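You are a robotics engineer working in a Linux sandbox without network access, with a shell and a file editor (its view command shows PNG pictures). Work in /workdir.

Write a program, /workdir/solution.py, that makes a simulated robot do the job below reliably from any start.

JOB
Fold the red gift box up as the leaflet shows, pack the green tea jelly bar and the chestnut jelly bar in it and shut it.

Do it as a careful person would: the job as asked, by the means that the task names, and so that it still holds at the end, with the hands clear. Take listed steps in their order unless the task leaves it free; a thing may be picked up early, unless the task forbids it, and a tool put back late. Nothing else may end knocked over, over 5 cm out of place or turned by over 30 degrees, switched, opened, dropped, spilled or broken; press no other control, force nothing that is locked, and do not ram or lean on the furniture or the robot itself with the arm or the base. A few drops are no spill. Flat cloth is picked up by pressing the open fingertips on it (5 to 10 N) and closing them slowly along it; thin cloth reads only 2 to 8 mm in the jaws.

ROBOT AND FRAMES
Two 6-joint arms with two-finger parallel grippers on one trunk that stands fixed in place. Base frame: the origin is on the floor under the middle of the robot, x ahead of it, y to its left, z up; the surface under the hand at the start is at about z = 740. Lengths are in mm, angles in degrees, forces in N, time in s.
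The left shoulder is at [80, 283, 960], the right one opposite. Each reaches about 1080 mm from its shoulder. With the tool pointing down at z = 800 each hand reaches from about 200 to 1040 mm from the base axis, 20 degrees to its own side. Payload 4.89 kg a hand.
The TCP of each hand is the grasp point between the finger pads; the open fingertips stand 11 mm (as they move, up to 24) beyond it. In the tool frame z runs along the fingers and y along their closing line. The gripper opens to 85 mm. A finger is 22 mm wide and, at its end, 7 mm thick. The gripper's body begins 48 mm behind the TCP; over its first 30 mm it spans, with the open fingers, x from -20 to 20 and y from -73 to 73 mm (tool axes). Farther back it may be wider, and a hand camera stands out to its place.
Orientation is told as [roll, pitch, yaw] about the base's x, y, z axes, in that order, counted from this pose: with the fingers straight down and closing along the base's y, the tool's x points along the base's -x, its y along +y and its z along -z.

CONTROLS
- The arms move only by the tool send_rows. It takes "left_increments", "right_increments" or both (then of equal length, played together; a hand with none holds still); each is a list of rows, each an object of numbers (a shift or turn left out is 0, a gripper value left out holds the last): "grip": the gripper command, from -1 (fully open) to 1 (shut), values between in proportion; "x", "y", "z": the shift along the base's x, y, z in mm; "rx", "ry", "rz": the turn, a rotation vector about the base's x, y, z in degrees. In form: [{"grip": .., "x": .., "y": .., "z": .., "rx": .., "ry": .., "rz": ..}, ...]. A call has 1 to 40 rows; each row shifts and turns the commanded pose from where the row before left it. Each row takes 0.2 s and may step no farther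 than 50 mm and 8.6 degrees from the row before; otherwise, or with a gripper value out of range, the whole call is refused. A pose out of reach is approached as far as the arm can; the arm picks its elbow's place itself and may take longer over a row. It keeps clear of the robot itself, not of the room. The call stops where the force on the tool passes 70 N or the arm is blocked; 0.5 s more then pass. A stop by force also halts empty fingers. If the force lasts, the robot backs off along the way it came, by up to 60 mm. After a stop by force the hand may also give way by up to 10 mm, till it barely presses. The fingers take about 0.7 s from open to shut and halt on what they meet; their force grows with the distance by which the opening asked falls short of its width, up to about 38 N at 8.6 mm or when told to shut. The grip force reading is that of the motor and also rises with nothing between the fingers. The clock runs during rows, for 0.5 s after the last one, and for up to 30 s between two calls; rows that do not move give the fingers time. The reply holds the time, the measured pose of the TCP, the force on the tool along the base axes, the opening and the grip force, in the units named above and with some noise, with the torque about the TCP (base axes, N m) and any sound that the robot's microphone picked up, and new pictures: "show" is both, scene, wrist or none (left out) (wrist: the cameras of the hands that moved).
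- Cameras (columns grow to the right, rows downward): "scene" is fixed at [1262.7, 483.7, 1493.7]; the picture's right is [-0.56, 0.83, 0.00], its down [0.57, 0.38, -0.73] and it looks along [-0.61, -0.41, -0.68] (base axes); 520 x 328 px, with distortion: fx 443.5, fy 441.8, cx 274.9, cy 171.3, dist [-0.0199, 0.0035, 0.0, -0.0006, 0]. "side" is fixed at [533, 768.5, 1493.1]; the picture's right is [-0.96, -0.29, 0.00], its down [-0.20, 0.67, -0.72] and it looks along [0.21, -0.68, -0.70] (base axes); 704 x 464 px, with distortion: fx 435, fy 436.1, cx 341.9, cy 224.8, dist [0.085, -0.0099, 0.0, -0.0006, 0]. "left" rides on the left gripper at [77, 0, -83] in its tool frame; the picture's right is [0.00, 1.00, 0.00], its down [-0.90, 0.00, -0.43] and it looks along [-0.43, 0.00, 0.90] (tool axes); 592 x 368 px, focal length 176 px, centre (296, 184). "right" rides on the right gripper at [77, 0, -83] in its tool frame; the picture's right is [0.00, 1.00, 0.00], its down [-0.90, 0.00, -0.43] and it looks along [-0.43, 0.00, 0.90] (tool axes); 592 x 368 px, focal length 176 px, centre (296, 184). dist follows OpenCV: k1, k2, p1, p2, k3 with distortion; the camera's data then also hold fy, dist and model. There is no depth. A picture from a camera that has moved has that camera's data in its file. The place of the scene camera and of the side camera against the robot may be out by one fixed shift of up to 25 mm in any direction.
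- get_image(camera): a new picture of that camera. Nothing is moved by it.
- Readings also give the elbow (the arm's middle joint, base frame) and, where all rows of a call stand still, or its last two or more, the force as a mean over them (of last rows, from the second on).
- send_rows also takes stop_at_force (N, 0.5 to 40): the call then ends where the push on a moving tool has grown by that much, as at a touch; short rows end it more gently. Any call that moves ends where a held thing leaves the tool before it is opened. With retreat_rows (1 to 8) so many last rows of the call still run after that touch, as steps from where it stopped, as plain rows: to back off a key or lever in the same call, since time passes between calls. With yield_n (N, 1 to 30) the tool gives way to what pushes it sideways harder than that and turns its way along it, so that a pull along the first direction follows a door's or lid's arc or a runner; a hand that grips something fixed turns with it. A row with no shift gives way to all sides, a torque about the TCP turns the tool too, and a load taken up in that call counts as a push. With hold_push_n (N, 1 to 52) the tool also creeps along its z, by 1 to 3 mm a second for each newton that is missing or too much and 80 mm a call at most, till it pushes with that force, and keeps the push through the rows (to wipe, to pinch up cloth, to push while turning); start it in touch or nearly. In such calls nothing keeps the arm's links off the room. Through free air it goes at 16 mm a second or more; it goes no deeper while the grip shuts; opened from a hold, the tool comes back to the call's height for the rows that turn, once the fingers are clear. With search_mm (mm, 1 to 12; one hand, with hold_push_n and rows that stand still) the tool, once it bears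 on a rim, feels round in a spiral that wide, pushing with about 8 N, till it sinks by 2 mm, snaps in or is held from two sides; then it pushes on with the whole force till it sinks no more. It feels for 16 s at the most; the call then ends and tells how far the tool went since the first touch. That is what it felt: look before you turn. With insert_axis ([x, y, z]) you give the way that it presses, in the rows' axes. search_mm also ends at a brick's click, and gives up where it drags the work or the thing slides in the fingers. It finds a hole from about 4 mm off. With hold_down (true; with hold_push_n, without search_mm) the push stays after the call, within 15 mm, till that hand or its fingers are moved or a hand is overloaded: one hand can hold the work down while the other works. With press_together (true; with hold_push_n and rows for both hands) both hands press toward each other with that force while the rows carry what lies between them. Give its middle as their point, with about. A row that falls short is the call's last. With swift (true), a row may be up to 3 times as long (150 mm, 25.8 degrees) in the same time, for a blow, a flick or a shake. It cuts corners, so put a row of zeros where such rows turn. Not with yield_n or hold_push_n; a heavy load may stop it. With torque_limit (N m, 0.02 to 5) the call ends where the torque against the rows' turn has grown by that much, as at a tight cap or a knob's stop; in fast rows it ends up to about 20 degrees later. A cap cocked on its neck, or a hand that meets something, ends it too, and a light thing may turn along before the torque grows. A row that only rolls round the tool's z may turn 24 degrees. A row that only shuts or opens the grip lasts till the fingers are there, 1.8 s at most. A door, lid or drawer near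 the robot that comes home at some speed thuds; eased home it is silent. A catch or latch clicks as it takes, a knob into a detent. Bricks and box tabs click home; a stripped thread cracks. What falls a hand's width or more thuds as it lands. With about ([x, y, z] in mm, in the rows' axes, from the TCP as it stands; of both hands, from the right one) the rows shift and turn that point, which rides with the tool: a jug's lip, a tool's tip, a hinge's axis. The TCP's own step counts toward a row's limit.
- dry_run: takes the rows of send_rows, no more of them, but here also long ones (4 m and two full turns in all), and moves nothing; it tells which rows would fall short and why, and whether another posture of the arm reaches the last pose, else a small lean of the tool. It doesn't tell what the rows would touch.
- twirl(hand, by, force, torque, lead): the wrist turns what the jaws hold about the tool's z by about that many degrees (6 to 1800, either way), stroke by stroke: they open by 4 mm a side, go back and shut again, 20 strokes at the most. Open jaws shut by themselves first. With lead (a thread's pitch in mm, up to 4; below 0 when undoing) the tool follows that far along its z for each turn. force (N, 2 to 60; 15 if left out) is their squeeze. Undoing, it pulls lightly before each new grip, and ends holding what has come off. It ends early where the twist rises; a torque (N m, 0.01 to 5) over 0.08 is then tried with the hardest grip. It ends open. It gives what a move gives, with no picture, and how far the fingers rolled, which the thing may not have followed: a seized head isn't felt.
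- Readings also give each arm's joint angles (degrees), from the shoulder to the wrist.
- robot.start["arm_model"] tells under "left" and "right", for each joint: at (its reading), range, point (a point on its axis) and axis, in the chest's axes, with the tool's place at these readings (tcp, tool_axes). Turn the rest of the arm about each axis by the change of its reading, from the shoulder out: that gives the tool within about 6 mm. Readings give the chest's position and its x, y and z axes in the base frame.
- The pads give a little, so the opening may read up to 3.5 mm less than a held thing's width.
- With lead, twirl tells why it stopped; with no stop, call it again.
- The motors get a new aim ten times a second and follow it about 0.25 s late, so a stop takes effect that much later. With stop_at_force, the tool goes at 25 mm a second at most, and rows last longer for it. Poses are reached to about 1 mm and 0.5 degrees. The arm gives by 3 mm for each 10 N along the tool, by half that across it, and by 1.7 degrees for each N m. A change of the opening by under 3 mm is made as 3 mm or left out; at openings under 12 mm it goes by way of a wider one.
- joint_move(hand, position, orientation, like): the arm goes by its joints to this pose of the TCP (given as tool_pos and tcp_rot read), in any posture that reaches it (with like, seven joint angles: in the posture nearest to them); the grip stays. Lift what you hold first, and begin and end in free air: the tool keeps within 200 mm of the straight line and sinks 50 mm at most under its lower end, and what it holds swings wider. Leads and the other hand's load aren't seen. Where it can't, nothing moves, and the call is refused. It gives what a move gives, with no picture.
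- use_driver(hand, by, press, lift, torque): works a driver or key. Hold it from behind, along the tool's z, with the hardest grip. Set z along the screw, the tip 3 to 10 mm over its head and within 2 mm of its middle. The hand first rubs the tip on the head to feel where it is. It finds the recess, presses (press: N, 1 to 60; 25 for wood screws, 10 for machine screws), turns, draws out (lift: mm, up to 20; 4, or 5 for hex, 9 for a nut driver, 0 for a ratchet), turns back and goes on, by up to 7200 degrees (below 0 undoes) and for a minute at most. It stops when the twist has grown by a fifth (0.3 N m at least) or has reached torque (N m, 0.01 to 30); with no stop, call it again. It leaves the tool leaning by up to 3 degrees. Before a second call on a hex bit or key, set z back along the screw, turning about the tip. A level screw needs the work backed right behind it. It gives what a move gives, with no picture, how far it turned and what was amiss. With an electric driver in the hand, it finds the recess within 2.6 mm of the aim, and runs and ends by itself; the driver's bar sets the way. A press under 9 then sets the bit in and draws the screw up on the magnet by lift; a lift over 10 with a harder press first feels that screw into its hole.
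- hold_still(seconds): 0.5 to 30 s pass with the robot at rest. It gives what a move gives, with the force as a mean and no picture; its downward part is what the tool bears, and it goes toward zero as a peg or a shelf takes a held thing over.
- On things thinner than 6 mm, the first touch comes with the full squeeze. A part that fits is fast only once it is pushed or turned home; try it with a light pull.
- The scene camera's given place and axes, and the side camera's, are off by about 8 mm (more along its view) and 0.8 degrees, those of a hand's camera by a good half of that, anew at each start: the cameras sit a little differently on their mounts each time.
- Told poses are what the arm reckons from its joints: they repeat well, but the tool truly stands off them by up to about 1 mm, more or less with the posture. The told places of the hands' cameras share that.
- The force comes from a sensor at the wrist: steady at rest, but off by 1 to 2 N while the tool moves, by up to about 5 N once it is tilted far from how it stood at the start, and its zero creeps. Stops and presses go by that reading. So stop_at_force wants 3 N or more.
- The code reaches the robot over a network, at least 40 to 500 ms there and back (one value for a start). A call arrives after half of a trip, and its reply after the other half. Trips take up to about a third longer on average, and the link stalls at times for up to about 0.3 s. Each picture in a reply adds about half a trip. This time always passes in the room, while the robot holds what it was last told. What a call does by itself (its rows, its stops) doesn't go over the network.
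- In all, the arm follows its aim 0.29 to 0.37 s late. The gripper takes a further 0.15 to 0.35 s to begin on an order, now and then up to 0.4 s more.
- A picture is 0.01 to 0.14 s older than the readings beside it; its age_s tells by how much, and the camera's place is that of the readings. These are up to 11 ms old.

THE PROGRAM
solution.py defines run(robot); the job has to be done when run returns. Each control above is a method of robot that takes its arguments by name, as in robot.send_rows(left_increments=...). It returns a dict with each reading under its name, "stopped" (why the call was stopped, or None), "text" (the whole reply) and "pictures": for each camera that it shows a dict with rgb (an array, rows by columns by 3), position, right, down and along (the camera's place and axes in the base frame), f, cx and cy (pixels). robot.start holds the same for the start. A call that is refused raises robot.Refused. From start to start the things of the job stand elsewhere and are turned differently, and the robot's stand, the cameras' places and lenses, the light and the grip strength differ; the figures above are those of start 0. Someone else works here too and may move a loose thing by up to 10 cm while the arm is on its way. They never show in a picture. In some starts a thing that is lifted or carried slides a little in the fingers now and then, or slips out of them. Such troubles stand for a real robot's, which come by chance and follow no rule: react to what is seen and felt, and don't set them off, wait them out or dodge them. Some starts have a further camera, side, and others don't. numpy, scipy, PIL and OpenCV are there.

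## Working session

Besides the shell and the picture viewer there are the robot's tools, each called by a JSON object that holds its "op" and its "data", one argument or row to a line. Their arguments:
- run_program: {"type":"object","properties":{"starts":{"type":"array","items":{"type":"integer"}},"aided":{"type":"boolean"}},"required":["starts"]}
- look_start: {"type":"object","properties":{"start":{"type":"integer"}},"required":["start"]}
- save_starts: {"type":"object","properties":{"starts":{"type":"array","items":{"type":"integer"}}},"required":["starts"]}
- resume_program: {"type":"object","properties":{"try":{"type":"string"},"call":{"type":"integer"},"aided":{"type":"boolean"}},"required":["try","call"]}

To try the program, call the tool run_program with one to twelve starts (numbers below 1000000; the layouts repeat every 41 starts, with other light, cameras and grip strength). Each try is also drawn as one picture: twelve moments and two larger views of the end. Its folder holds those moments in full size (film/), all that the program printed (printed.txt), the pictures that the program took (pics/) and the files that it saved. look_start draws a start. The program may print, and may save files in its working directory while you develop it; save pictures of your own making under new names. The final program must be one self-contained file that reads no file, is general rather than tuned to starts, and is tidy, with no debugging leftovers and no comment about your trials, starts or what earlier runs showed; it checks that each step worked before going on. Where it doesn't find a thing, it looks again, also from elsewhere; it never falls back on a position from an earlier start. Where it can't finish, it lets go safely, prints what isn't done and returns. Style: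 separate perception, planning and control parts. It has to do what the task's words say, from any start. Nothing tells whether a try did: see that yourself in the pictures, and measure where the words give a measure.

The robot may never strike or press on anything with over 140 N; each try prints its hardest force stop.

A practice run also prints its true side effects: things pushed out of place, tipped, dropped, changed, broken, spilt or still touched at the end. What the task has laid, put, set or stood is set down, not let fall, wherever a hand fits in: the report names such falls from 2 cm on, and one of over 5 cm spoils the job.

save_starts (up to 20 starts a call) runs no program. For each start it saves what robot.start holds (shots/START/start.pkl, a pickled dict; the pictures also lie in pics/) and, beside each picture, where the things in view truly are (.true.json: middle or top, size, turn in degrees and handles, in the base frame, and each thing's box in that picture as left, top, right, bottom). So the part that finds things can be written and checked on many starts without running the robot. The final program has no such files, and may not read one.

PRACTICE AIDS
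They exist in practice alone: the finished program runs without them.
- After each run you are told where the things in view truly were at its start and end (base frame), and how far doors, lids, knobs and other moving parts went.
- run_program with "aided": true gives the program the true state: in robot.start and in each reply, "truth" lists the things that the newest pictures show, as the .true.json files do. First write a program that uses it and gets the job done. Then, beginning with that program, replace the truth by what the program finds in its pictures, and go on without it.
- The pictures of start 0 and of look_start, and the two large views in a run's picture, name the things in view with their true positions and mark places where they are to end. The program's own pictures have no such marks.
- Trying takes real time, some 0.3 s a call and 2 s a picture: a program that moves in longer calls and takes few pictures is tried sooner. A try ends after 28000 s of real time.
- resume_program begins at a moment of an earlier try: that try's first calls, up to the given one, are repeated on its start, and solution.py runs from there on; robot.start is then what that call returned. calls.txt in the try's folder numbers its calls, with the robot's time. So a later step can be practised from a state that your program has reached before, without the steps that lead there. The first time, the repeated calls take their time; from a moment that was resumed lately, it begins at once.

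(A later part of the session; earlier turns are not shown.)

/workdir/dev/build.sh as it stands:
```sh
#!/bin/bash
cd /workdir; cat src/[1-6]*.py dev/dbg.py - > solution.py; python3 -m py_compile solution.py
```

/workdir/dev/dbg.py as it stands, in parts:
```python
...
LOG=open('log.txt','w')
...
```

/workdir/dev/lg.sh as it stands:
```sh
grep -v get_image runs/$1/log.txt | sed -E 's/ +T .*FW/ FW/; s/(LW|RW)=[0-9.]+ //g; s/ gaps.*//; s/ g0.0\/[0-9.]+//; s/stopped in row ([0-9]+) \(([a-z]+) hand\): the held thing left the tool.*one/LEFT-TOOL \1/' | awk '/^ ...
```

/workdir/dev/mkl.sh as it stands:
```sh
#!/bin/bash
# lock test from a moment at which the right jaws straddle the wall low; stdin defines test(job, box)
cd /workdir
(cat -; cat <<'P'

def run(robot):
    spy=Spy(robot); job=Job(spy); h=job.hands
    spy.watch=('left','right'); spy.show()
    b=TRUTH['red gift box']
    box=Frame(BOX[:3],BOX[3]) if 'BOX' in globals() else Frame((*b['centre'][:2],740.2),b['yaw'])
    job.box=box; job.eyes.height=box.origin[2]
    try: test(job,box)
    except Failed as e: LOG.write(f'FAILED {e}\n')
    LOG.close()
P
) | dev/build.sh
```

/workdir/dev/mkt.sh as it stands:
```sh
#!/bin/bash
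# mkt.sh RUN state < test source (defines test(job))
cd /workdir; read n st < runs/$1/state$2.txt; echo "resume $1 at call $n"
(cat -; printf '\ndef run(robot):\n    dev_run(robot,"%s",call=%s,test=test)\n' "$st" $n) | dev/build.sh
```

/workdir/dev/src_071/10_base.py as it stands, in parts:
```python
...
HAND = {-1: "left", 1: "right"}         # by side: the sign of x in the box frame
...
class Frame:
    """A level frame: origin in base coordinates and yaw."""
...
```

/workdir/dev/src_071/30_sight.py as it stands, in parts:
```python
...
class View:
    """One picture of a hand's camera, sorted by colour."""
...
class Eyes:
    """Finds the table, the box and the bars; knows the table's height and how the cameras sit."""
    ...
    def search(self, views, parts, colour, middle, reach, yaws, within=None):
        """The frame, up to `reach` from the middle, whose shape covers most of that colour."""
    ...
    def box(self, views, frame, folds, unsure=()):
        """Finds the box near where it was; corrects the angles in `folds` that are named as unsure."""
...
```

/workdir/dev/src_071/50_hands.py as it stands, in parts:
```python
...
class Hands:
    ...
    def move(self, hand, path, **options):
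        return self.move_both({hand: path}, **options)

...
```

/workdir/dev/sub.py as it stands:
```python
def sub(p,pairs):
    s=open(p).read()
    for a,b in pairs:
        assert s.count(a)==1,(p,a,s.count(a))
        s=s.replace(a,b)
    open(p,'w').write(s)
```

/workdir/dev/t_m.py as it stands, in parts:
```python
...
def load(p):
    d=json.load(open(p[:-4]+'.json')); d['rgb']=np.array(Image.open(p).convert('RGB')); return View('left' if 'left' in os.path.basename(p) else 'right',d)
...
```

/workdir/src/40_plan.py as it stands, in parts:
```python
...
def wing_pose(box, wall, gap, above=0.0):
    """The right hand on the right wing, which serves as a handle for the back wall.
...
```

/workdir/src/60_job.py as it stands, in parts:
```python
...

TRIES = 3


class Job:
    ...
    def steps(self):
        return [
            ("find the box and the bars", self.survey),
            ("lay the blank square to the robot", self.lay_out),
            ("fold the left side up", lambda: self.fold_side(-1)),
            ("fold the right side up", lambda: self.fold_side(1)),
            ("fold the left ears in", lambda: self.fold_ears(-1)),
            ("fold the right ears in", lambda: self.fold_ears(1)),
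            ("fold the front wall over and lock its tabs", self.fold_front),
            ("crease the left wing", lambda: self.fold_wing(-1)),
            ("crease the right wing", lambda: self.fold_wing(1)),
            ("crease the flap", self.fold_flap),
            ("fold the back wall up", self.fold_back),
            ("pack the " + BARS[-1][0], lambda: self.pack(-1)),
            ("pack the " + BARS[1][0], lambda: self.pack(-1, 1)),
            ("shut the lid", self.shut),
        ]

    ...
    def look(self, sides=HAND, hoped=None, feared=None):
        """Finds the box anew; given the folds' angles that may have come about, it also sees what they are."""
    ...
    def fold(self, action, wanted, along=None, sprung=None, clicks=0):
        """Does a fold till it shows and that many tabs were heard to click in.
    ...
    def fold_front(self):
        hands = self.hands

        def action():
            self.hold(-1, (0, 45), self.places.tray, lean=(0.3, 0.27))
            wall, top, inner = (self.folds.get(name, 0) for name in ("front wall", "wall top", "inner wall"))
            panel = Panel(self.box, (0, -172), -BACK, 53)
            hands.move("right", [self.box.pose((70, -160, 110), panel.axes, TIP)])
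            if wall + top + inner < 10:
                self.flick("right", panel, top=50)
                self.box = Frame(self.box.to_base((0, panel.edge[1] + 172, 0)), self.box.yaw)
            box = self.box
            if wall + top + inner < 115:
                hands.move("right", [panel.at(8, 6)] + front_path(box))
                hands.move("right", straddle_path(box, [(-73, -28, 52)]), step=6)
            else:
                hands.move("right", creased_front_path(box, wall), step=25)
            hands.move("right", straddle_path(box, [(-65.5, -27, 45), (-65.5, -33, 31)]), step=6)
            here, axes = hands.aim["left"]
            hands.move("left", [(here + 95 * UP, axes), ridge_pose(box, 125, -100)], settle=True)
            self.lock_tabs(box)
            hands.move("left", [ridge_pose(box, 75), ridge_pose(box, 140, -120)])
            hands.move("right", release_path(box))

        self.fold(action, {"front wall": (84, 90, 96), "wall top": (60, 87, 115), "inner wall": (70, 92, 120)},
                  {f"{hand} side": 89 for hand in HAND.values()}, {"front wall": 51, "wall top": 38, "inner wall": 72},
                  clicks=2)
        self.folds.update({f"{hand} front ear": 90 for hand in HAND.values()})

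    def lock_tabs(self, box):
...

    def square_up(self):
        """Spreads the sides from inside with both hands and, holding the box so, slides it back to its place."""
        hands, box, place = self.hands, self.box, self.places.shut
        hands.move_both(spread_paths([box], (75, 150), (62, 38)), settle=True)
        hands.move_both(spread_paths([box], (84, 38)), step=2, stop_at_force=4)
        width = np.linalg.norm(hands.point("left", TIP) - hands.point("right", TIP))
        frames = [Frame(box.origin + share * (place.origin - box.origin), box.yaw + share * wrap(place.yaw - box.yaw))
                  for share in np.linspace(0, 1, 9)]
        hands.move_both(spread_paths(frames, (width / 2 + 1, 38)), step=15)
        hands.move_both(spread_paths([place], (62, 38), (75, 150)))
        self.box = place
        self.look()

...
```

```bash
cd /workdir; grep -v get_image runs/085_start3009/log.txt | sed -E 's/ gaps.*//; s/ g0.0\/[0-9.]+//; s/(LB|RB)=[0-9.]+ //g' | awk '/^     T/{print p " |" substr($0,7); p=""; next} {if(p)print p; p=$0} END{print p}' | cut -c1-260
```

```text
 | RF=89.6 LS=88.6 RS=88.6 FW=89.8 WT=69.7 IW=109.6 tab y=-59.18 z=2.31 [587.0, -6.0, 741.0] -91.0
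131 t=400.5 (l F[0.6, -1.5, -0.9]) r[10] [521.3, -42.6, 873.1] F[-0.6, -0.2, -0.3] g80.0/0.1  | LF=87.5 RF=87.5 LS=83.8 RS=83.8 FW=52.2 WT=39.3 IW=71.5 tab y=-46.32 z=62.10 [581.0, -5.0, 741.0] -91.0
134 t=405.0 l[13] [642.3, 117.2, 976.0] F[-0.2, -0.9, -0.8] r[13] [642.3, -126.5, 975.4] F[1.4, -0.3, -1.0] g0.0/21.9  | LF=87.5 RF=87.5 LS=83.8 RS=83.8 FW=52.2 WT=39.3 IW=71.5 tab y=-46.32 z=62.10 [581.0, -5.0, 741.0] -91.0
  look138 [581.6  -4.1] -91.1 a=1.00 err[0.6 0.9] -0.1 FW=52/52 WT=31/39 IW=80/72 LS=86/84 RS=87/84
  look138 [581.4  -4.1] -91.1 a=1.00 err[0.4 0.9] -0.1 FW=51/52 WT=39/39 IW=72/72 LS=83/84 RS=86/84
  look138 [581.3  -4.1] -91.0 a=0.78 err[0.3 0.9] -0.0 FW=90/52 WT=10/39 IW=-0/72 LS=82/84 RS=83/84
139 t=410.8 l[7] [632.6, 1.4, 838.1] F[0.1, -1.1, 0.2] (r F[1.6, -0.9, -0.7])  | LF=87.5 RF=87.5 LS=83.8 RS=83.8 FW=52.2 WT=39.3 IW=71.5 tab y=-46.32 z=62.10 [581.0, -5.0, 741.0] -91.0
142 t=413.2 (l F[0.1, -1.0, -0.1]) r[3] [637.2, -126.9, 976.6] F[1.6, -0.4, -0.5]  | LF=87.5 RF=87.5 LS=83.8 RS=83.8 FW=52.2 WT=39.3 IW=71.5 tab y=-46.32 z=62.10 [581.0, -5.0, 741.0] -91.0
  look145 [581.2  -4. ] -90.9 a=0.96 err[0.2 1. ] 0.1 
146 t=416.3 l[3] [632.3, 2.0, 775.3] F[0.8, -1.5, -0.1] (r F[1.7, -0.2, -0.6])  | LF=87.5 RF=87.5 LS=83.8 RS=83.8 FW=52.2 WT=39.3 IW=71.5 tab y=-46.32 z=62.10 [581.0, -5.0, 741.0] -91.0
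149 t=419.4 l[8] [632.0, 2.2, 768.0] F[0.3, -1.3, 1.5] (r F[1.7, -0.7, -0.7]) stopped in row 7 (left hand): F | LF=87.5 RF=87.5 LS=83.8 RS=83.8 FW=52.2 WT=39.3 IW=71.5 tab y=-46.32 z=62.10 [581.0, -5.0, 741.0] -91.0
152 t=422.3 l[5] [632.4, 1.9, 766.9] F[-5.7, 0.4, 23.9] (r F[1.7, -0.9, -0.8])  | LF=87.5 RF=87.5 LS=83.8 RS=83.8 FW=52.1 WT=39.3 IW=71.5 tab y=-46.43 z=62.13 [581.0, -5.0, 741.0] -91.0
155 t=424.7 (l F[-5.2, 0.6, 23.6]) r[3] [635.6, -126.8, 976.7] F[1.5, -0.6, -0.6]  | LF=87.5 RF=87.5 LS=83.8 RS=83.8 FW=52.1 WT=39.3 IW=71.5 tab y=-46.43 z=62.13 [581.0, -5.0, 741.0] -91.0
  look158 [581.7  -4.2] -90.9 a=0.99 err[0.7 0.8] 0.1 
159 t=429.6 (l F[-4.2, -0.3, 23.6]) r[12] [420.5, -71.5, 874.3] F[0.5, -0.1, 1.2]  | LF=87.5 RF=87.5 LS=83.8 RS=83.8 FW=52.1 WT=39.3 IW=71.5 tab y=-46.43 z=62.13 [581.0, -6.0, 741.0] -91.0
162 t=438.8 (l F[-2.9, -0.3, 23.0]) r[32] [538.7, -44.3, 807.6] F[-0.7, 0.1, -0.8] g46.7/0.5  | LF=92.1 RF=92.1 LS=84.2 RS=84.2 FW=90.0 WT=36.2 IW=69.4 tab y=-11.27 z=42.75 [582.0, -6.0, 741.0] -91.0
165 t=441.9 (l F[-2.4, 0.5, 24.8]) r[6] [532.7, -44.1, 794.9] F[-0.5, -0.8, 2.2] g32.9/0.7  | LF=92.2 RF=92.2 LS=86.0 RS=86.0 FW=90.5 WT=44.3 IW=86.6 tab y=-21.37 z=21.78 [582.0, -6.0, 741.0] -91.0
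168 t=446.9 l[16] [527.5, 101.1, 885.0] F[0.9, -2.0, 0.0] (r F[0.5, 0.2, 0.6])  | LF=89.4 RF=89.4 LS=86.1 RS=86.1 FW=88.4 WT=46.2 IW=87.2 tab y=-23.53 z=21.50 [584.0, -6.0, 741.0] -91.0
171 t=451.7 (l F[0.7, -1.7, -0.1]) r[11] [520.9, -43.9, 779.3] F[0.7, -0.6, 0.6] g6.5/9.2  | RF=89.8 LS=88.3 RS=88.3 FW=90.2 WT=60.1 IW=119.7 tab y=-59.98 z=3.03 [584.0, -6.0, 741.0] -91.0
174 t=454.6 l[5] [526.2, 56.1, 825.5] F[0.4, -0.7, -0.1] (r F[0.8, -0.7, 0.7])  | RF=89.8 LS=88.3 RS=88.3 FW=90.2 WT=60.1 IW=119.7 tab y=-59.98 z=3.03 [584.0, -6.0, 741.0] -91.0
177 t=458.2 l[4] [526.3, 55.8, 818.4] F[-2.3, -0.3, 7.8] r[4] [520.2, -44.1, 779.2] F[2.9, -0.1, 0.3] g6.5/9.9  | RF=89.9 LS=88.4 RS=88.4 FW=90.4 WT=60.5 IW=119.3 tab y=-59.95 z=2.98 [584.0, -7.0, 741.0] -91.0
180 t=460.5 l[2] [526.4, 56.2, 817.9] F[-2.8, 0.2, 13.4] r[2] [520.0, -44.1, 779.0] F[1.9, -0.7, 2.4] g6.5/9.8  | RF=90.0 LS=88.5 RS=88.5 FW=90.4 WT=64.9 IW=115.1 tab y=-59.96 z=2.64 [583.0, -7.0, 741.0] -91.0
183 t=463.4 l[2] [527.0, 55.9, 816.8] F[-2.4, -0.1, 12.5] r[2] [520.3, -43.8, 778.0] F[0.8, -0.8, 8.6] g6.8/12.8  | RF=89.8 LS=88.9 RS=88.9 FW=90.3 WT=79.5 IW=100.9 tab y=-59.94 z=1.44 [584.0, -7.0, 741.0] -91.0
186 t=465.7 l[2] [527.4, 56.0, 816.1] F[-2.4, 0.0, 12.5] r[2] [520.6, -44.0, 777.3] F[-1.0, -2.8, 13.9] g6.8/12.7 heard: click, click | RF=89.9 LS=89.2 RS=89.2 FW=90.3 WT=87.6 IW=92.9 tab y=-59.96 z=0.74 [584.0, -7.0, 741.0] -91.0
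189 t=468.4 l[4] [527.7, 121.4, 905.5] F[0.5, -1.7, -1.0] (r F[-2.1, -3.3, 14.8])  | RF=89.6 LS=89.2 RS=89.2 FW=89.9 WT=87.6 IW=92.9 tab y=-59.96 z=0.77 [584.0, -6.0, 741.0] -91.0
192 t=472.2 (l F[-0.1, -1.4, -0.6]) r[10] [516.8, -43.9, 872.6] F[-0.1, 0.5, 0.1] g80.4/0.1  | LS=89.2 RS=89.2 FW=89.5 WT=86.2 IW=93.0 tab y=-58.78 z=0.94 [583.0, -6.0, 741.0] -91.0
195 t=476.7 l[13] [636.5, 117.3, 976.7] F[-0.3, -1.4, -0.7] r[13] [638.3, -127.8, 975.3] F[1.4, -0.4, -1.3] g0.0/20.8  | LS=89.2 RS=89.2 FW=89.5 WT=86.2 IW=93.0 tab y=-58.78 z=0.94 [583.0, -6.0, 741.0] -91.0
  look199 [583.6  -5.5] -91.4 a=0.99 err[0.6 0.5] -0.4 FW=89/90 WT=87/86 IW=92/93 LS=90/89 RS=90/89
  look199 [583.5  -5.4] -91.4 a=1.00 err[0.5 0.6] -0.4 FW=89/90 WT=35/86 IW=72/93 LS=88/89 RS=89/89
  look199 [583.4  -5.5] -91.3 a=0.99 err[0.4 0.5] -0.3 FW=89/90 WT=21/86 IW=80/93 LS=88/89 RS=89/89
```

```bash
cd /workdir; python - <<'E'
import sys; sys.path.insert(0,'dev')
from sub import sub
sub('src/60_job.py',[('''        self.fold(action, {"front wall": (84, 90, 96), "wall top": (60, 87, 115), "inner wall": (70, 92, 120)},
                  {f"{hand} side": 89 for hand in HAND.values()}, {"front wall": 51, "wall top": 38, "inner wall": 72},
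                  clicks=2)
        self.folds.update({f"{hand} front ear": 90 for hand in HAND.values()})
''','''        doubled = {"wall top": 87, "inner wall": 92}        # no outline shows these: the clicks tell
        self.fold(action, {"front wall": (84, 90, 96)}, {**doubled, "left side": 89, "right side": 89},
                  {"front wall": 51, "wall top": 38, "inner wall": 72}, clicks=2)
        self.folds.update({**doubled, "left front ear": 90, "right front ear": 90})
''')])
E
dev/mkl.sh <<'E'
def test(job,box):
    h=job.hands; start=0
    h.move("right", [wing_pose(box, start, 26, 110), wing_pose(box, start, 26, 50)], settle=True)
    h.move("right", [wing_pose(box, start, gap) for gap in (26, 12, 0)], step=20, rest=3)
    for ws in (range(0,60,5),range(60,80,5),range(80,95,5),range(90,44,-5)):
        h.move("right", [wing_pose(box, wall, 0) for wall in ws])
    h.move("right",[wing_pose(box, 45, 24)] * 4 + [wing_pose(box, 45, 24, 70)], settle=True)
E
```

```text
(no output)
```

{"op": "resume_program", "data": {
  "try": "071_start3009",
  "call": 301,
  "aided": true
}}

```text
start 3009: the program ran to its end; ended at 684 s after 23 calls; force stops 1, the hardest at 73 N; side effects: gift box is still touched; gift box inner is still touched; picture: runs/086_start3009/film.png
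truly, at the start (base frame, mm): red gift box middle [652.0, -103.0, 741.0], turned 175.0 degrees; green tea jelly bar middle [778.0, 272.0, 751.0], turned -6.0 degrees; red gift box inside top [652.0, -104.0, 742.0], turned 175.0 degrees; chestnut jelly bar middle [565.0, -388.0, 753.0], turned -122.0 degrees; red gift box inner wall middle [666.0, 43.0, 741.0], turned to -0.0 degrees (shut 90.0, open 0.0); red gift box lid middle [636.0, -280.0, 741.0], turned to 0.0 degrees (shut 90.0, open 0.0); red gift box lid flap middle [628.0, -363.0, 741.0], turned to -0.1 degrees (shut 90.0, open 0.0); red gift box wall top middle [664.0, 15.0, 741.0], turned to -0.0 degrees (shut 90.0, open 0.0); red gift box right lid wing middle [529.0, -274.0, 741.0], turned to 0.0 degrees (shut 90.0, open 0.0); red gift box front wall middle [661.0, -13.0, 741.0], turned to -0.0 degrees (shut 90.0, open 0.0); red gift box left lid wing middle [742.0, -294.0, 741.0], turned to 0.0 degrees (shut 90.0, open 0.0); red gift box back wall middle [644.0, -194.0, 741.0], turned to -0.0 degrees (shut 90.0, open 0.0); red gift box right front ear middle [545.0, -1.0, 741.0], turned to 0.0 degrees (shut 90.0, open 0.0); red gift box right back ear middle [528.0, -182.0, 741.0], turned to 0.0 degrees (shut 90.0, open 0.0); red gift box left front ear middle [777.0, -23.0, 741.0], turned to -0.0 degrees (shut 90.0, open 0.0); red gift box left back ear middle [760.0, -204.0, 741.0], turned to 0.0 degrees (shut 90.0, open 0.0)
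truly, at the end (base frame, mm): red gift box middle [521.0, 1.0, 741.0], turned -83.0 degrees; green tea jelly bar middle [778.0, 272.0, 751.0], turned -6.0 degrees; red gift box inside top [522.0, 1.0, 742.0], turned -83.0 degrees; chestnut jelly bar middle [564.0, -480.0, 751.0], turned -90.0 degrees; red gift box inner wall middle [479.0, -4.0, 781.0], turned to 78.9 degrees (shut 90.0, open 0.0); red gift box left side middle [510.0, 93.0, 767.0], turned to 86.6 degrees (shut 90.0, open 0.0); red gift box left front ear middle [451.0, 57.0, 768.0], turned to 89.4 degrees (shut 90.0, open 0.0); red gift box front wall middle [456.0, -6.0, 767.0], turned to 87.5 degrees (shut 90.0, open 0.0); red gift box left back ear middle [576.0, 73.0, 768.0], turned to 88.8 degrees (shut 90.0, open 0.0); red gift box wall top middle [456.0, -6.0, 795.0], turned to 50.0 degrees (shut 90.0, open 0.0); red gift box back wall middle [606.0, 11.0, 756.0], turned to 35.2 degrees (shut 90.0, open 0.0); red gift box right lid wing middle [678.0, -70.0, 824.0], turned to 86.9 degrees (shut 90.0, open 0.0); red gift box right front ear middle [466.0, -69.0, 768.0], turned to 89.4 degrees (shut 90.0, open 0.0); red gift box right back ear middle [590.0, -56.0, 768.0], turned to 89.9 degrees (shut 90.0, open 0.0); red gift box right side middle [532.0, -91.0, 767.0], turned to 86.6 degrees (shut 90.0, open 0.0); red gift box lid flap middle [725.0, 25.0, 863.0], turned to 57.2 degrees (shut 90.0, open 0.0)
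truly, parts that move: red gift box inner wall turns from 90 (shut) to 0 (open) degrees: -0 at the start, -0 to 122.7 on the way, 78.9 at the end; red gift box lid turns from 90 (shut) to 0 (open) degrees: 0 at the start, -1.4 to 4.1 on the way, 0.1 at the end; red gift box lid flap turns from 90 (shut) to 0 (open) degrees: -0.1 at the start, -0.1 to 57.2 on the way, 57.2 at the end; red gift box wall top turns from 90 (shut) to 0 (open) degrees: -0 at the start, -0 to 88.6 on the way, 50 at the end; red gift box right lid wing turns from 90 (shut) to 0 (open) degrees: 0 at the start, 0 to 90.1 on the way, 86.9 at the end; red gift box front wall turns from 90 (shut) to 0 (open) degrees: -0 at the start, -0 to 93.1 on the way, 87.5 at the end; red gift box left lid wing turns from 90 (shut) to 0 (open) degrees: 0 at the start, 0 to 86.8 on the way, 86.7 at the end; red gift box back wall turns from 90 (shut) to 0 (open) degrees: -0 at the start, -0.5 to 90.1 on the way, 35.2 at the end
```

```bash
cd /workdir; cat > dev/lw.sh <<'E'
grep -v get_image runs/$1/log.txt | sed -E 's/ gaps.*//; s/ g0.0\/[0-9.]+//' | awk '/^     T/{print p " |" substr($0,7); p=""; next} {if(p)print p; p=$0} END{print p}' | cut -c1-300
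E
chmod +x dev/lw.sh; dev/lw.sh 086_start3009
```

```text
 | LF=89.6 RF=89.6 LB=77.6 RB=87.7 LS=89.1 RS=89.1 FW=89.5 WT=87.1 IW=92.1 LW=86.7 tab y=-58.78 z=0.86 [520.0, 1.0, 741.0] -83.0
3 t=661.2 (l F[-4.3, 1.0, 23.2]) r[16] [719.7, -61.5, 827.6] F[-0.3, -0.1, 0.9] g26.0/0.1 stops so far: 1, the hardest at 73 N | LF=89.6 RF=89.6 LB=77.6 RB=87.7 LS=89.1 FW=89.5 WT=87.0 IW=92.2 FL=57.2 RW=86.9 tab y=-58.78 z=0.87 [520.0, 1.0, 741.0] -83.0
6 t=665.7 (l F[-4.2, 1.5, 23.0]) r[8] [719.9, -63.6, 776.9] F[0.4, -0.6, 2.2] g2.1/21.4 stops so far: 1, the hardest at 73 N | LF=89.6 RF=89.6 LB=77.6 RB=87.7 LS=89.1 FW=89.5 WT=87.0 IW=92.2 FL=57.2 RW=90.1 tab y=-58.78 z=0.87 [520.0, 1.0, 741.0] -83.0
9 t=670.0 (l F[-2.2, 1.2, 22.7]) r[12] [639.3, -73.0, 865.3] F[1.0, 1.3, -0.4] g2.1/21.6 stops so far: 1, the hardest at 73 N | LF=89.4 RF=89.4 LB=85.3 RB=87.7 LS=86.5 RS=86.5 FW=87.6 WT=49.3 IW=79.6 BW=53.2 LID=2.5 FL=57.2 RW=89.8 tab y=-21.07 z=25.07 [521.0, 1.0, 741.0] -83.0
12 t=672.7 (l F[-2.3, 0.8, 22.8]) r[4] [595.3, -78.3, 873.5] F[1.2, 1.5, 2.1] g2.1/21.7 stops so far: 1, the hardest at 73 N | LF=89.4 RF=89.4 LB=87.9 RB=87.9 LS=86.5 RS=86.5 FW=87.6 WT=49.4 IW=79.5 BW=73.6 FL=57.2 RW=89.8 tab y=-21.06 z=25.06 [521.0, 1.0, 741.0] -83.0
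15 t=675.2 (l F[-3.0, 0.4, 23.2]) r[3] [561.3, -82.3, 869.7] F[0.0, 0.8, 3.3] g2.1/21.5 stops so far: 1, the hardest at 73 N | LF=89.4 LB=89.7 RB=89.9 LS=86.6 RS=86.6 FW=87.6 WT=49.6 IW=79.3 BW=90.1 FL=57.2 RW=89.8 tab y=-21.05 z=25.05 [521.0, 1.0, 741.0] -83.0
18 t=679.0 (l F[-3.2, 0.1, 23.3]) r[10] [659.7, -70.8, 856.0] F[1.3, -1.9, 2.8] g2.1/21.6 stops so far: 1, the hardest at 73 N | LF=89.4 RF=89.4 LB=88.8 RB=89.9 LS=86.6 RS=86.6 FW=87.6 WT=49.9 IW=79.0 BW=42.3 LID=4.1 FL=57.2 RW=90.0 tab y=-21.03 z=25.03 [521.0, 1.0, 741.0] -83.0
21 t=682.9 (l F[-2.3, 0.7, 23.2]) r[8] [659.3, -70.9, 925.6] F[-0.9, 0.9, 0.4] g23.9/0.1 stops so far: 1, the hardest at 73 N | LF=89.4 RF=89.4 LB=88.8 RB=89.9 LS=86.6 RS=86.6 FW=87.5 WT=50.0 IW=78.9 BW=35.3 FL=57.2 RW=86.9 tab y=-21.07 z=25.10 [521.0, 1.0, 741.0] -83.0
```

```bash
cd /workdir; python - <<'E'
import sys; sys.path.insert(0,'dev')
from sub import sub
sub('src/60_job.py',[
('''TRIES = 3
''','''TRIES = 3
SPRUNG_FRONT = {"front wall": 51, "wall top": 38, "inner wall": 72}     # where the creases rest with the tabs out
'''),
('''        self.fold(action, {"front wall": (84, 90, 96)}, {**doubled, "left side": 89, "right side": 89},
                  {"front wall": 51, "wall top": 38, "inner wall": 72}, clicks=2)
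''','''        self.fold(action, {"front wall": (84, 90, 96)}, {**doubled, "left side": 89, "right side": 89},
                  SPRUNG_FRONT, clicks=2)
'''),
('''            ("fold the back wall up", self.fold_back),
''','''            ("fold the back wall up", self.fold_back),
            ("see that the tabs have held", self.secure_front),
'''),
('''    def square_up(self):
''','''    def secure_front(self):
        """Locks the front wall anew if the back wall, bearing on the ears, has levered its tabs out."""
        locked = dict(self.folds)
        self.look(hoped={"front wall": 90}, feared=SPRUNG_FRONT)
        if self.folds["front wall"] < 70:
            self.fold_front()
        else:
            self.folds = locked

    def square_up(self):
''')])
E
cat src/*.py > /tmp/sol.py; cat > dev/t_front.py <<'E'
import glob,re,pickle,os,sys
exec(open('/tmp/sol.py').read())
from multiprocessing import Pool
def one(f):
    t=open(f).read(); d=os.path.dirname(f)
    m=re.search(r'== 11.*after call (\d+)',t)
    if not m or '== 10' not in t: return None
    n=int(m.group(1)); p=f'{d}/look{n:03d}.pkl'
    if not os.path.exists(p): return None
    k=pickle.load(open(p,'rb')); T=k['truth']
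    line=[x for x in t.split('\n') if x.startswith(f'  look{n} ')][0]
    bw=re.search(r'BW=(\d+)',line); 
    folds={**k['folds'],'back wall':int(bw.group(1)) if bw else 35,'lid':0,'wall top':87,'inner wall':92}
    e=Eyes(k['height']); e.mounts=k['mounts']; views=[View(h,x) for h,x in k['pics'].items()]
    out=[]
    for g in ({'front wall':90},SPRUNG_FRONT,{}):
        F={**folds,**g}; r=e.box(views,Frame(*k['frame']),F,['front wall'])
        out.append(None if r is None else (round(F['front wall']),round(e.agreement,2)))
    g=lambda n: round(T[n]['now']) if n in T else None
    return d[5:],out,g('left back ear'),g('right back ear')
with Pool(6) as P:
    R=[r for r in P.map(one,sorted(glob.glob('runs/0[5-7]*/log.txt'))) if r]
print(len(R),'cases; FW range',min(o[0] for r in R for o in r[1] if o),max(o[0] for r in R for o in r[1] if o),'none',sum(o is None for r in R for o in r[1]))
for r in R:
    if any(o is None or o[0]<84 or o[1]<0.8 for o in r[1]): print(r)
E
timeout 550 python dev/t_front.py
python - <<'E'
import glob,re
L=[]
for f in sorted(glob.glob('/workdir/runs/0[5-7]*/log.txt')):
    t=open(f).read()
    if '== 4' in t and '== 6' in t:
        s=t.split('== 4')[1].split('== 6')[0]
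        seen=set()
        for l in s.split('\n'):
            m=re.match(r'  look(\d+).* [LR]B=(-?\d+)/(-?\d+)',l)
            if m and m.group(1) not in seen: seen.add(m.group(1)); L.append((int(m.group(3)),int(m.group(2))))
L.sort(); print(len(L),L[:14],L[-5:]); print(sorted(b-a for a,b in L)[:5],sorted(b-a for a,b in L)[-5:])
E
```

```text
51 cases; FW range 50 91 none 0
('050_start24', [(87, np.float64(0.89)), (50, np.float64(0.68)), (87, np.float64(0.89))], 90, 90)
('050_start27', [(89, np.float64(0.92)), (51, np.float64(0.73)), (89, np.float64(0.92))], 89, 90)
('051_start27', [(90, np.float64(0.94)), (51, np.float64(0.74)), (90, np.float64(0.94))], 89, 88)
('059_start34', [(89, np.float64(0.94)), (51, np.float64(0.73)), (89, np.float64(0.94))], 90, 90)
('070_start1011', [(88, np.float64(0.96)), (51, np.float64(0.75)), (88, np.float64(0.96))], 90, 91)
('070_start1018', [(89, np.float64(0.93)), (51, np.float64(0.74)), (89, np.float64(0.93))], 89, 89)
104 [(88, 89), (88, 89), (88, 89), (88, 89), (88, 89), (88, 89), (88, 90), (88, 90), (88, 91), (88, 92), (88, 92), (88, 92), (88, 92), (88, 92)] [(91, 92), (91, 92), (92, 93), (94, 92), (95, 92)]
[-3, -2, -1, -1, -1] [4, 4, 4, 4, 4]
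```

```bash
cd /workdir; dev/mkt.sh 072_start3009 6 <<'E'
def test(job):
    job.box=Frame((560,1,job.eyes.height),-83)
    job.folds.update({"front wall":89,"wall top":87,"inner wall":92,"left side":89,"right side":89,"left front ear":90,"right front ear":90,"left wing":90,"right wing":90,"flap":60,"back wall":35,"lid":0})
    job.look()
    for what,step in job.steps()[11:]:
        LOG.write(f"== {what}\n"); step()
E
```

```text
resume 072_start3009 at call 128
```

{"op": "resume_program", "data": {
  "try": "071_start3009",
  "call": 311,
  "aided": true
}}

```text
start 3009: the program crashed; ended at 700 s after 12 calls; force stops 0; side effects: none; picture: runs/087_start3009/film.png
truly, at the start (base frame, mm): red gift box middle [652.0, -103.0, 741.0], turned 175.0 degrees; green tea jelly bar middle [778.0, 272.0, 751.0], turned -6.0 degrees; red gift box inside top [652.0, -104.0, 742.0], turned 175.0 degrees; chestnut jelly bar middle [565.0, -388.0, 753.0], turned -122.0 degrees; red gift box inner wall middle [666.0, 43.0, 741.0], turned to -0.0 degrees (shut 90.0, open 0.0); red gift box lid middle [636.0, -280.0, 741.0], turned to 0.0 degrees (shut 90.0, open 0.0); red gift box lid flap middle [628.0, -363.0, 741.0], turned to -0.1 degrees (shut 90.0, open 0.0); red gift box wall top middle [664.0, 15.0, 741.0], turned to -0.0 degrees (shut 90.0, open 0.0); red gift box right lid wing middle [529.0, -274.0, 741.0], turned to 0.0 degrees (shut 90.0, open 0.0); red gift box front wall middle [661.0, -13.0, 741.0], turned to -0.0 degrees (shut 90.0, open 0.0); red gift box left lid wing middle [742.0, -294.0, 741.0], turned to 0.0 degrees (shut 90.0, open 0.0); red gift box back wall middle [644.0, -194.0, 741.0], turned to -0.0 degrees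 (shut 90.0, open 0.0); red gift box right front ear middle [545.0, -1.0, 741.0], turned to 0.0 degrees (shut 90.0, open 0.0); red gift box right back ear middle [528.0, -182.0, 741.0], turned to 0.0 degrees (shut 90.0, open 0.0); red gift box left front ear middle [777.0, -23.0, 741.0], turned to -0.0 degrees (shut 90.0, open 0.0); red gift box left back ear middle [760.0, -204.0, 741.0], turned to 0.0 degrees (shut 90.0, open 0.0)
truly, at the end (base frame, mm): red gift box middle [564.0, -3.0, 741.0], turned -83.0 degrees; green tea jelly bar middle [778.0, 272.0, 751.0], turned -6.0 degrees; red gift box inside top [565.0, -3.0, 742.0], turned -83.0 degrees; chestnut jelly bar middle [564.0, -480.0, 751.0], turned -90.0 degrees; red gift box left lid wing middle [714.0, 105.0, 808.0], turned to 86.5 degrees (shut 90.0, open 0.0); red gift box right lid wing middle [735.0, -71.0, 808.0], turned to 86.7 degrees (shut 90.0, open 0.0); red gift box lid flap middle [788.0, 24.0, 836.0], turned to 57.0 degrees (shut 90.0, open 0.0); red gift box right side middle [576.0, -97.0, 767.0], turned to 83.1 degrees (shut 90.0, open 0.0); red gift box left back ear middle [618.0, 71.0, 770.0], turned to 88.4 degrees (shut 90.0, open 0.0); red gift box right back ear middle [634.0, -62.0, 770.0], turned to 89.5 degrees (shut 90.0, open 0.0); red gift box left side middle [553.0, 90.0, 767.0], turned to 83.1 degrees (shut 90.0, open 0.0); red gift box lid middle [730.0, 17.0, 789.0], turned to -1.4 degrees (shut 90.0, open 0.0)
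truly, parts that move: red gift box inner wall turns from 90 (shut) to 0 (open) degrees: -0 at the start, -0 to 92.2 on the way, 65 at the end; red gift box lid turns from 90 (shut) to 0 (open) degrees: 0 at the start, -1.4 to 0 on the way, -1.4 at the end; red gift box lid flap turns from 90 (shut) to 0 (open) degrees: -0.1 at the start, -0.1 to 57.2 on the way, 57 at the end; red gift box wall top turns from 90 (shut) to 0 (open) degrees: -0 at the start, -0 to 87.1 on the way, 44.2 at the end; red gift box right lid wing turns from 90 (shut) to 0 (open) degrees: 0 at the start, 0 to 90.1 on the way, 86.7 at the end; red gift box front wall turns from 90 (shut) to 0 (open) degrees: -0 at the start, -0 to 89.5 on the way, 53.3 at the end; red gift box left lid wing turns from 90 (shut) to 0 (open) degrees: 0 at the start, 0 to 86.7 on the way, 86.5 at the end; red gift box back wall turns from 90 (shut) to 0 (open) degrees: -0 at the start, -0 to 29.7 on the way, 26 at the end
AAAAAAAAAAAAAAAAAAAAAAAAAAAAAAAAAAAAAAAAAAAAAAAAAA4Lsj0cXfuKxL5Dp/B1t/NBo=",call=128,test=test)
    ~~~~~~~^^^^^^^^^^^^^^^^^^^^^^^^^^^^^^^^^^^^^^^^^^^^^^^^^^^^^^^^^^^^^^^^^^^^^^^^^^^^^^^^^^^^^^^^^^^^^^^^^^^^^^^^^^^^^^^^^^^^^^^^^^^^^^^^^^^^^^^^^^^^^^^^^^^^^^^^^^^^^^^^^^^^^^^^^^^^^^^^^^^^^^^^^^^^^^^^^^^^^^^^^^^^^^^^^^^^^^^^^^^^^^^^^^^^^^^^^^^^^^^^^^^^^^^^^^^^^^^^^^^^^^^^^^^^^^^^^^^^^^^^^^^^^^^^^^^^^^^^^^^^^^^^^^^^^^^^^^^^^^^^^^^^^^^^^^^^^^^^^^^^^^^^^^^^^^^^^^^^^^^^^^^^^^^^^^^^^^^^^^^^^^^^^^^^^^^^^^^^^^^^^^^^^^^^^^^^^^^^^^^^^^^^^^^^^^^^^^^^^^^^^^^^^^^^^^^^^^^^^^^^^^^^^^^^^^^^^^^^^^^^^^^^^^^^^^^^^^^^^^^^^^^^^^^^^^^^^^^^^^^^^^^^^^^^^^^^^^^^^^^^^^^^^^^^^^^^^^^^^^^^^^^^^^^^^^^^^^^^^^^^^^^^^^^^^^^^^^^^^^^^^^^^^^^^^^^^^^^^^^^^^^^^^^^^^^^^^^^^^^^^^^^^^^^^^^^^^^^^^^^^^^^^^^^^^^^^^^^^^^^^^^^^^^^^^^^^^^^^^^^^^^^^^^^^^^^^^^^^^^^^^^^^^^^^^^^^^^^^^^^^^^^^^^^^^^^^^^^^^^^^^^^^^^^^^^^^^^^^^^^^^^^^^^^^^^^^^^^^^^^^^^^^^^^^^^^^^^^^^^^^^^^^^^^^^^^^^^^^^^^^^^^^^^^^^^^^^^^^^^^^^^^^^^^^^^^^^^^^^^^^^^^^^^^^^^^^^^^^^^^^^^^^^^^^^^^^^^^^^^^^^^^^^^^^^^^^^^^^^^^^^^^^^^^^^^^^^^^^^^^^^^^^^^^^^^^^^^^^^^^^^^^^^^^^^^^^^^^^^^^^^^^^^^^^^^^^^^^^^^^^^^^^^^^^^^^^^^^^^^^^^^^^^^^^^^^^^^^^^^^^^^^^^^^^^^^^^^^^^^^^^^^^^^^^^^^^^^^^^^^^^^^^^^^^^^^^^^^^^^^^^^^^^^^^^^^^^^^^^^^^^^^^^^^^^^^^^^^^^^^^^^^^^^^^^^^^^^^^^^^^^^^^^^^^^^^^^^^^^^^^^^^^^^^^^^^^^^^^^^^^^^^^^^^^^^^^^^^^^^^^^^^^^^^^^^^^^^^^^^^^^^^^^^^^^^^^^^^^^^^^^^^^^^^^^^^^^^^^^^^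^^^^^^^^^^^^^^^^^^^^^^^^^^^^^^^^^^^^^^^^^^^^^^^^^^^^^^^^^^^^^^^^^^^^^^^^^^^^^^^^^^^^^^^^^^^^^^^^^^^^^^^^^^^^^^^^^^^^^^^^^^^^^^^^^^^^^^^^^^^^^^^^^^^^^^^^^^^^^^^^^^^^^^^^^^^^^^^^^^^^^^^^^^^^^^^^^^^^^^^^^^^^^^^^^^^^^^^^^^^^^^^^^^^^^^^^^^^^^^^^^^^^^^^^^^^^^^^^^^^^^^^^^^^^^^^^^^^^^^^^^^^^^^^^^^^^^^^^^^^^^^^^^^^^^^^^^^^^^^^^^^^^^^^^^^^^^^^^^^^^^^^^^^^^^^^^^^^^^^^^^^^^^^^^^^^^^^^^^^^^^^^^^^^^^^^^^^^^^^^^^^^^^^^^^^^^^^^^^^^^^^^^^^^^^^^^^^^^^^^^^^^^^^^^^^^^^^^^^^^^^^^^^^^^^^^^^^^^^^^^^^^^^^^^^^^^^^^^^^^^^^^^^^^^^^^^^^^^^^^^^^^^^^^^^^^^^^^^^^^^^^^^^^^^^^^^^^^^^^^^^^^^^^^^^^^^^^^^^^^^^^^^^^^^^^^^^^^^^^^^^^^^^^^^^^^^^^^^^^^^^^^^^^^^^^^^^^^^^^^^^^^^^^^^^^^^^^^^^^^^^^^^^^^^^^^^^^^^^^^^^^^^^^^^^^^^^^^^^^^^^^^^^^^^^^^^^^^^^^^^^^^^^^^^^^^^^^
  File "solution.py", line 1527, in dev_run
    if test and not test(job): LOG.close(); return
                    ~~~~^^^^^
  File "solution.py", line 1542, in test
    job.look()
    ~~~~~~~~^^
  File "solution.py", line 956, in look
    raise Failed("the box is not to be seen as it should be")
<run_path>.Failed: the box is not to be seen as it should be
```

```bash
cd /workdir; dev/lg.sh 087_start3009 | sed 's/stops so far.*N//' | awk '/== pack/{exit} {print}' | cut -c1-170
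```

```text
129 t=685.3 l[3] [579.5, 125.0, 975.9] F[0.2, -0.8, -0.7] r[3] [579.9, -118.2, 976.4] F[1.3, 0.3, 0.3] g0.0/22.8 
  look131 none 
132 t=690.8 l[14] [573.1, 220.0, 1130.8] F[-0.2, 0.3, -1.1] g85.1/0.1 r[14] [573.7, -220.2, 1130.2] F[-0.9, 0.7, -0.6] g85.1/0.1 
  look134 none 
135 t=694.9 l[6] [474.2, 329.9, 1130.3] F[0.0, -0.2, -0.8] g85.1/0.1 r[6] [473.7, -329.4, 1130.2] F[-0.3, 0.3, 0.3] g85.1/0.0 
  look137 none 
138 t=699.2 l[7] [684.1, 300.0, 1130.1] F[-0.4, -0.1, -0.5] g85.1/0.0 r[7] [685.2, -300.2, 1130.0] F[-0.9, 1.1, 0.3] g85.1/0.1 
  look140 none 
```

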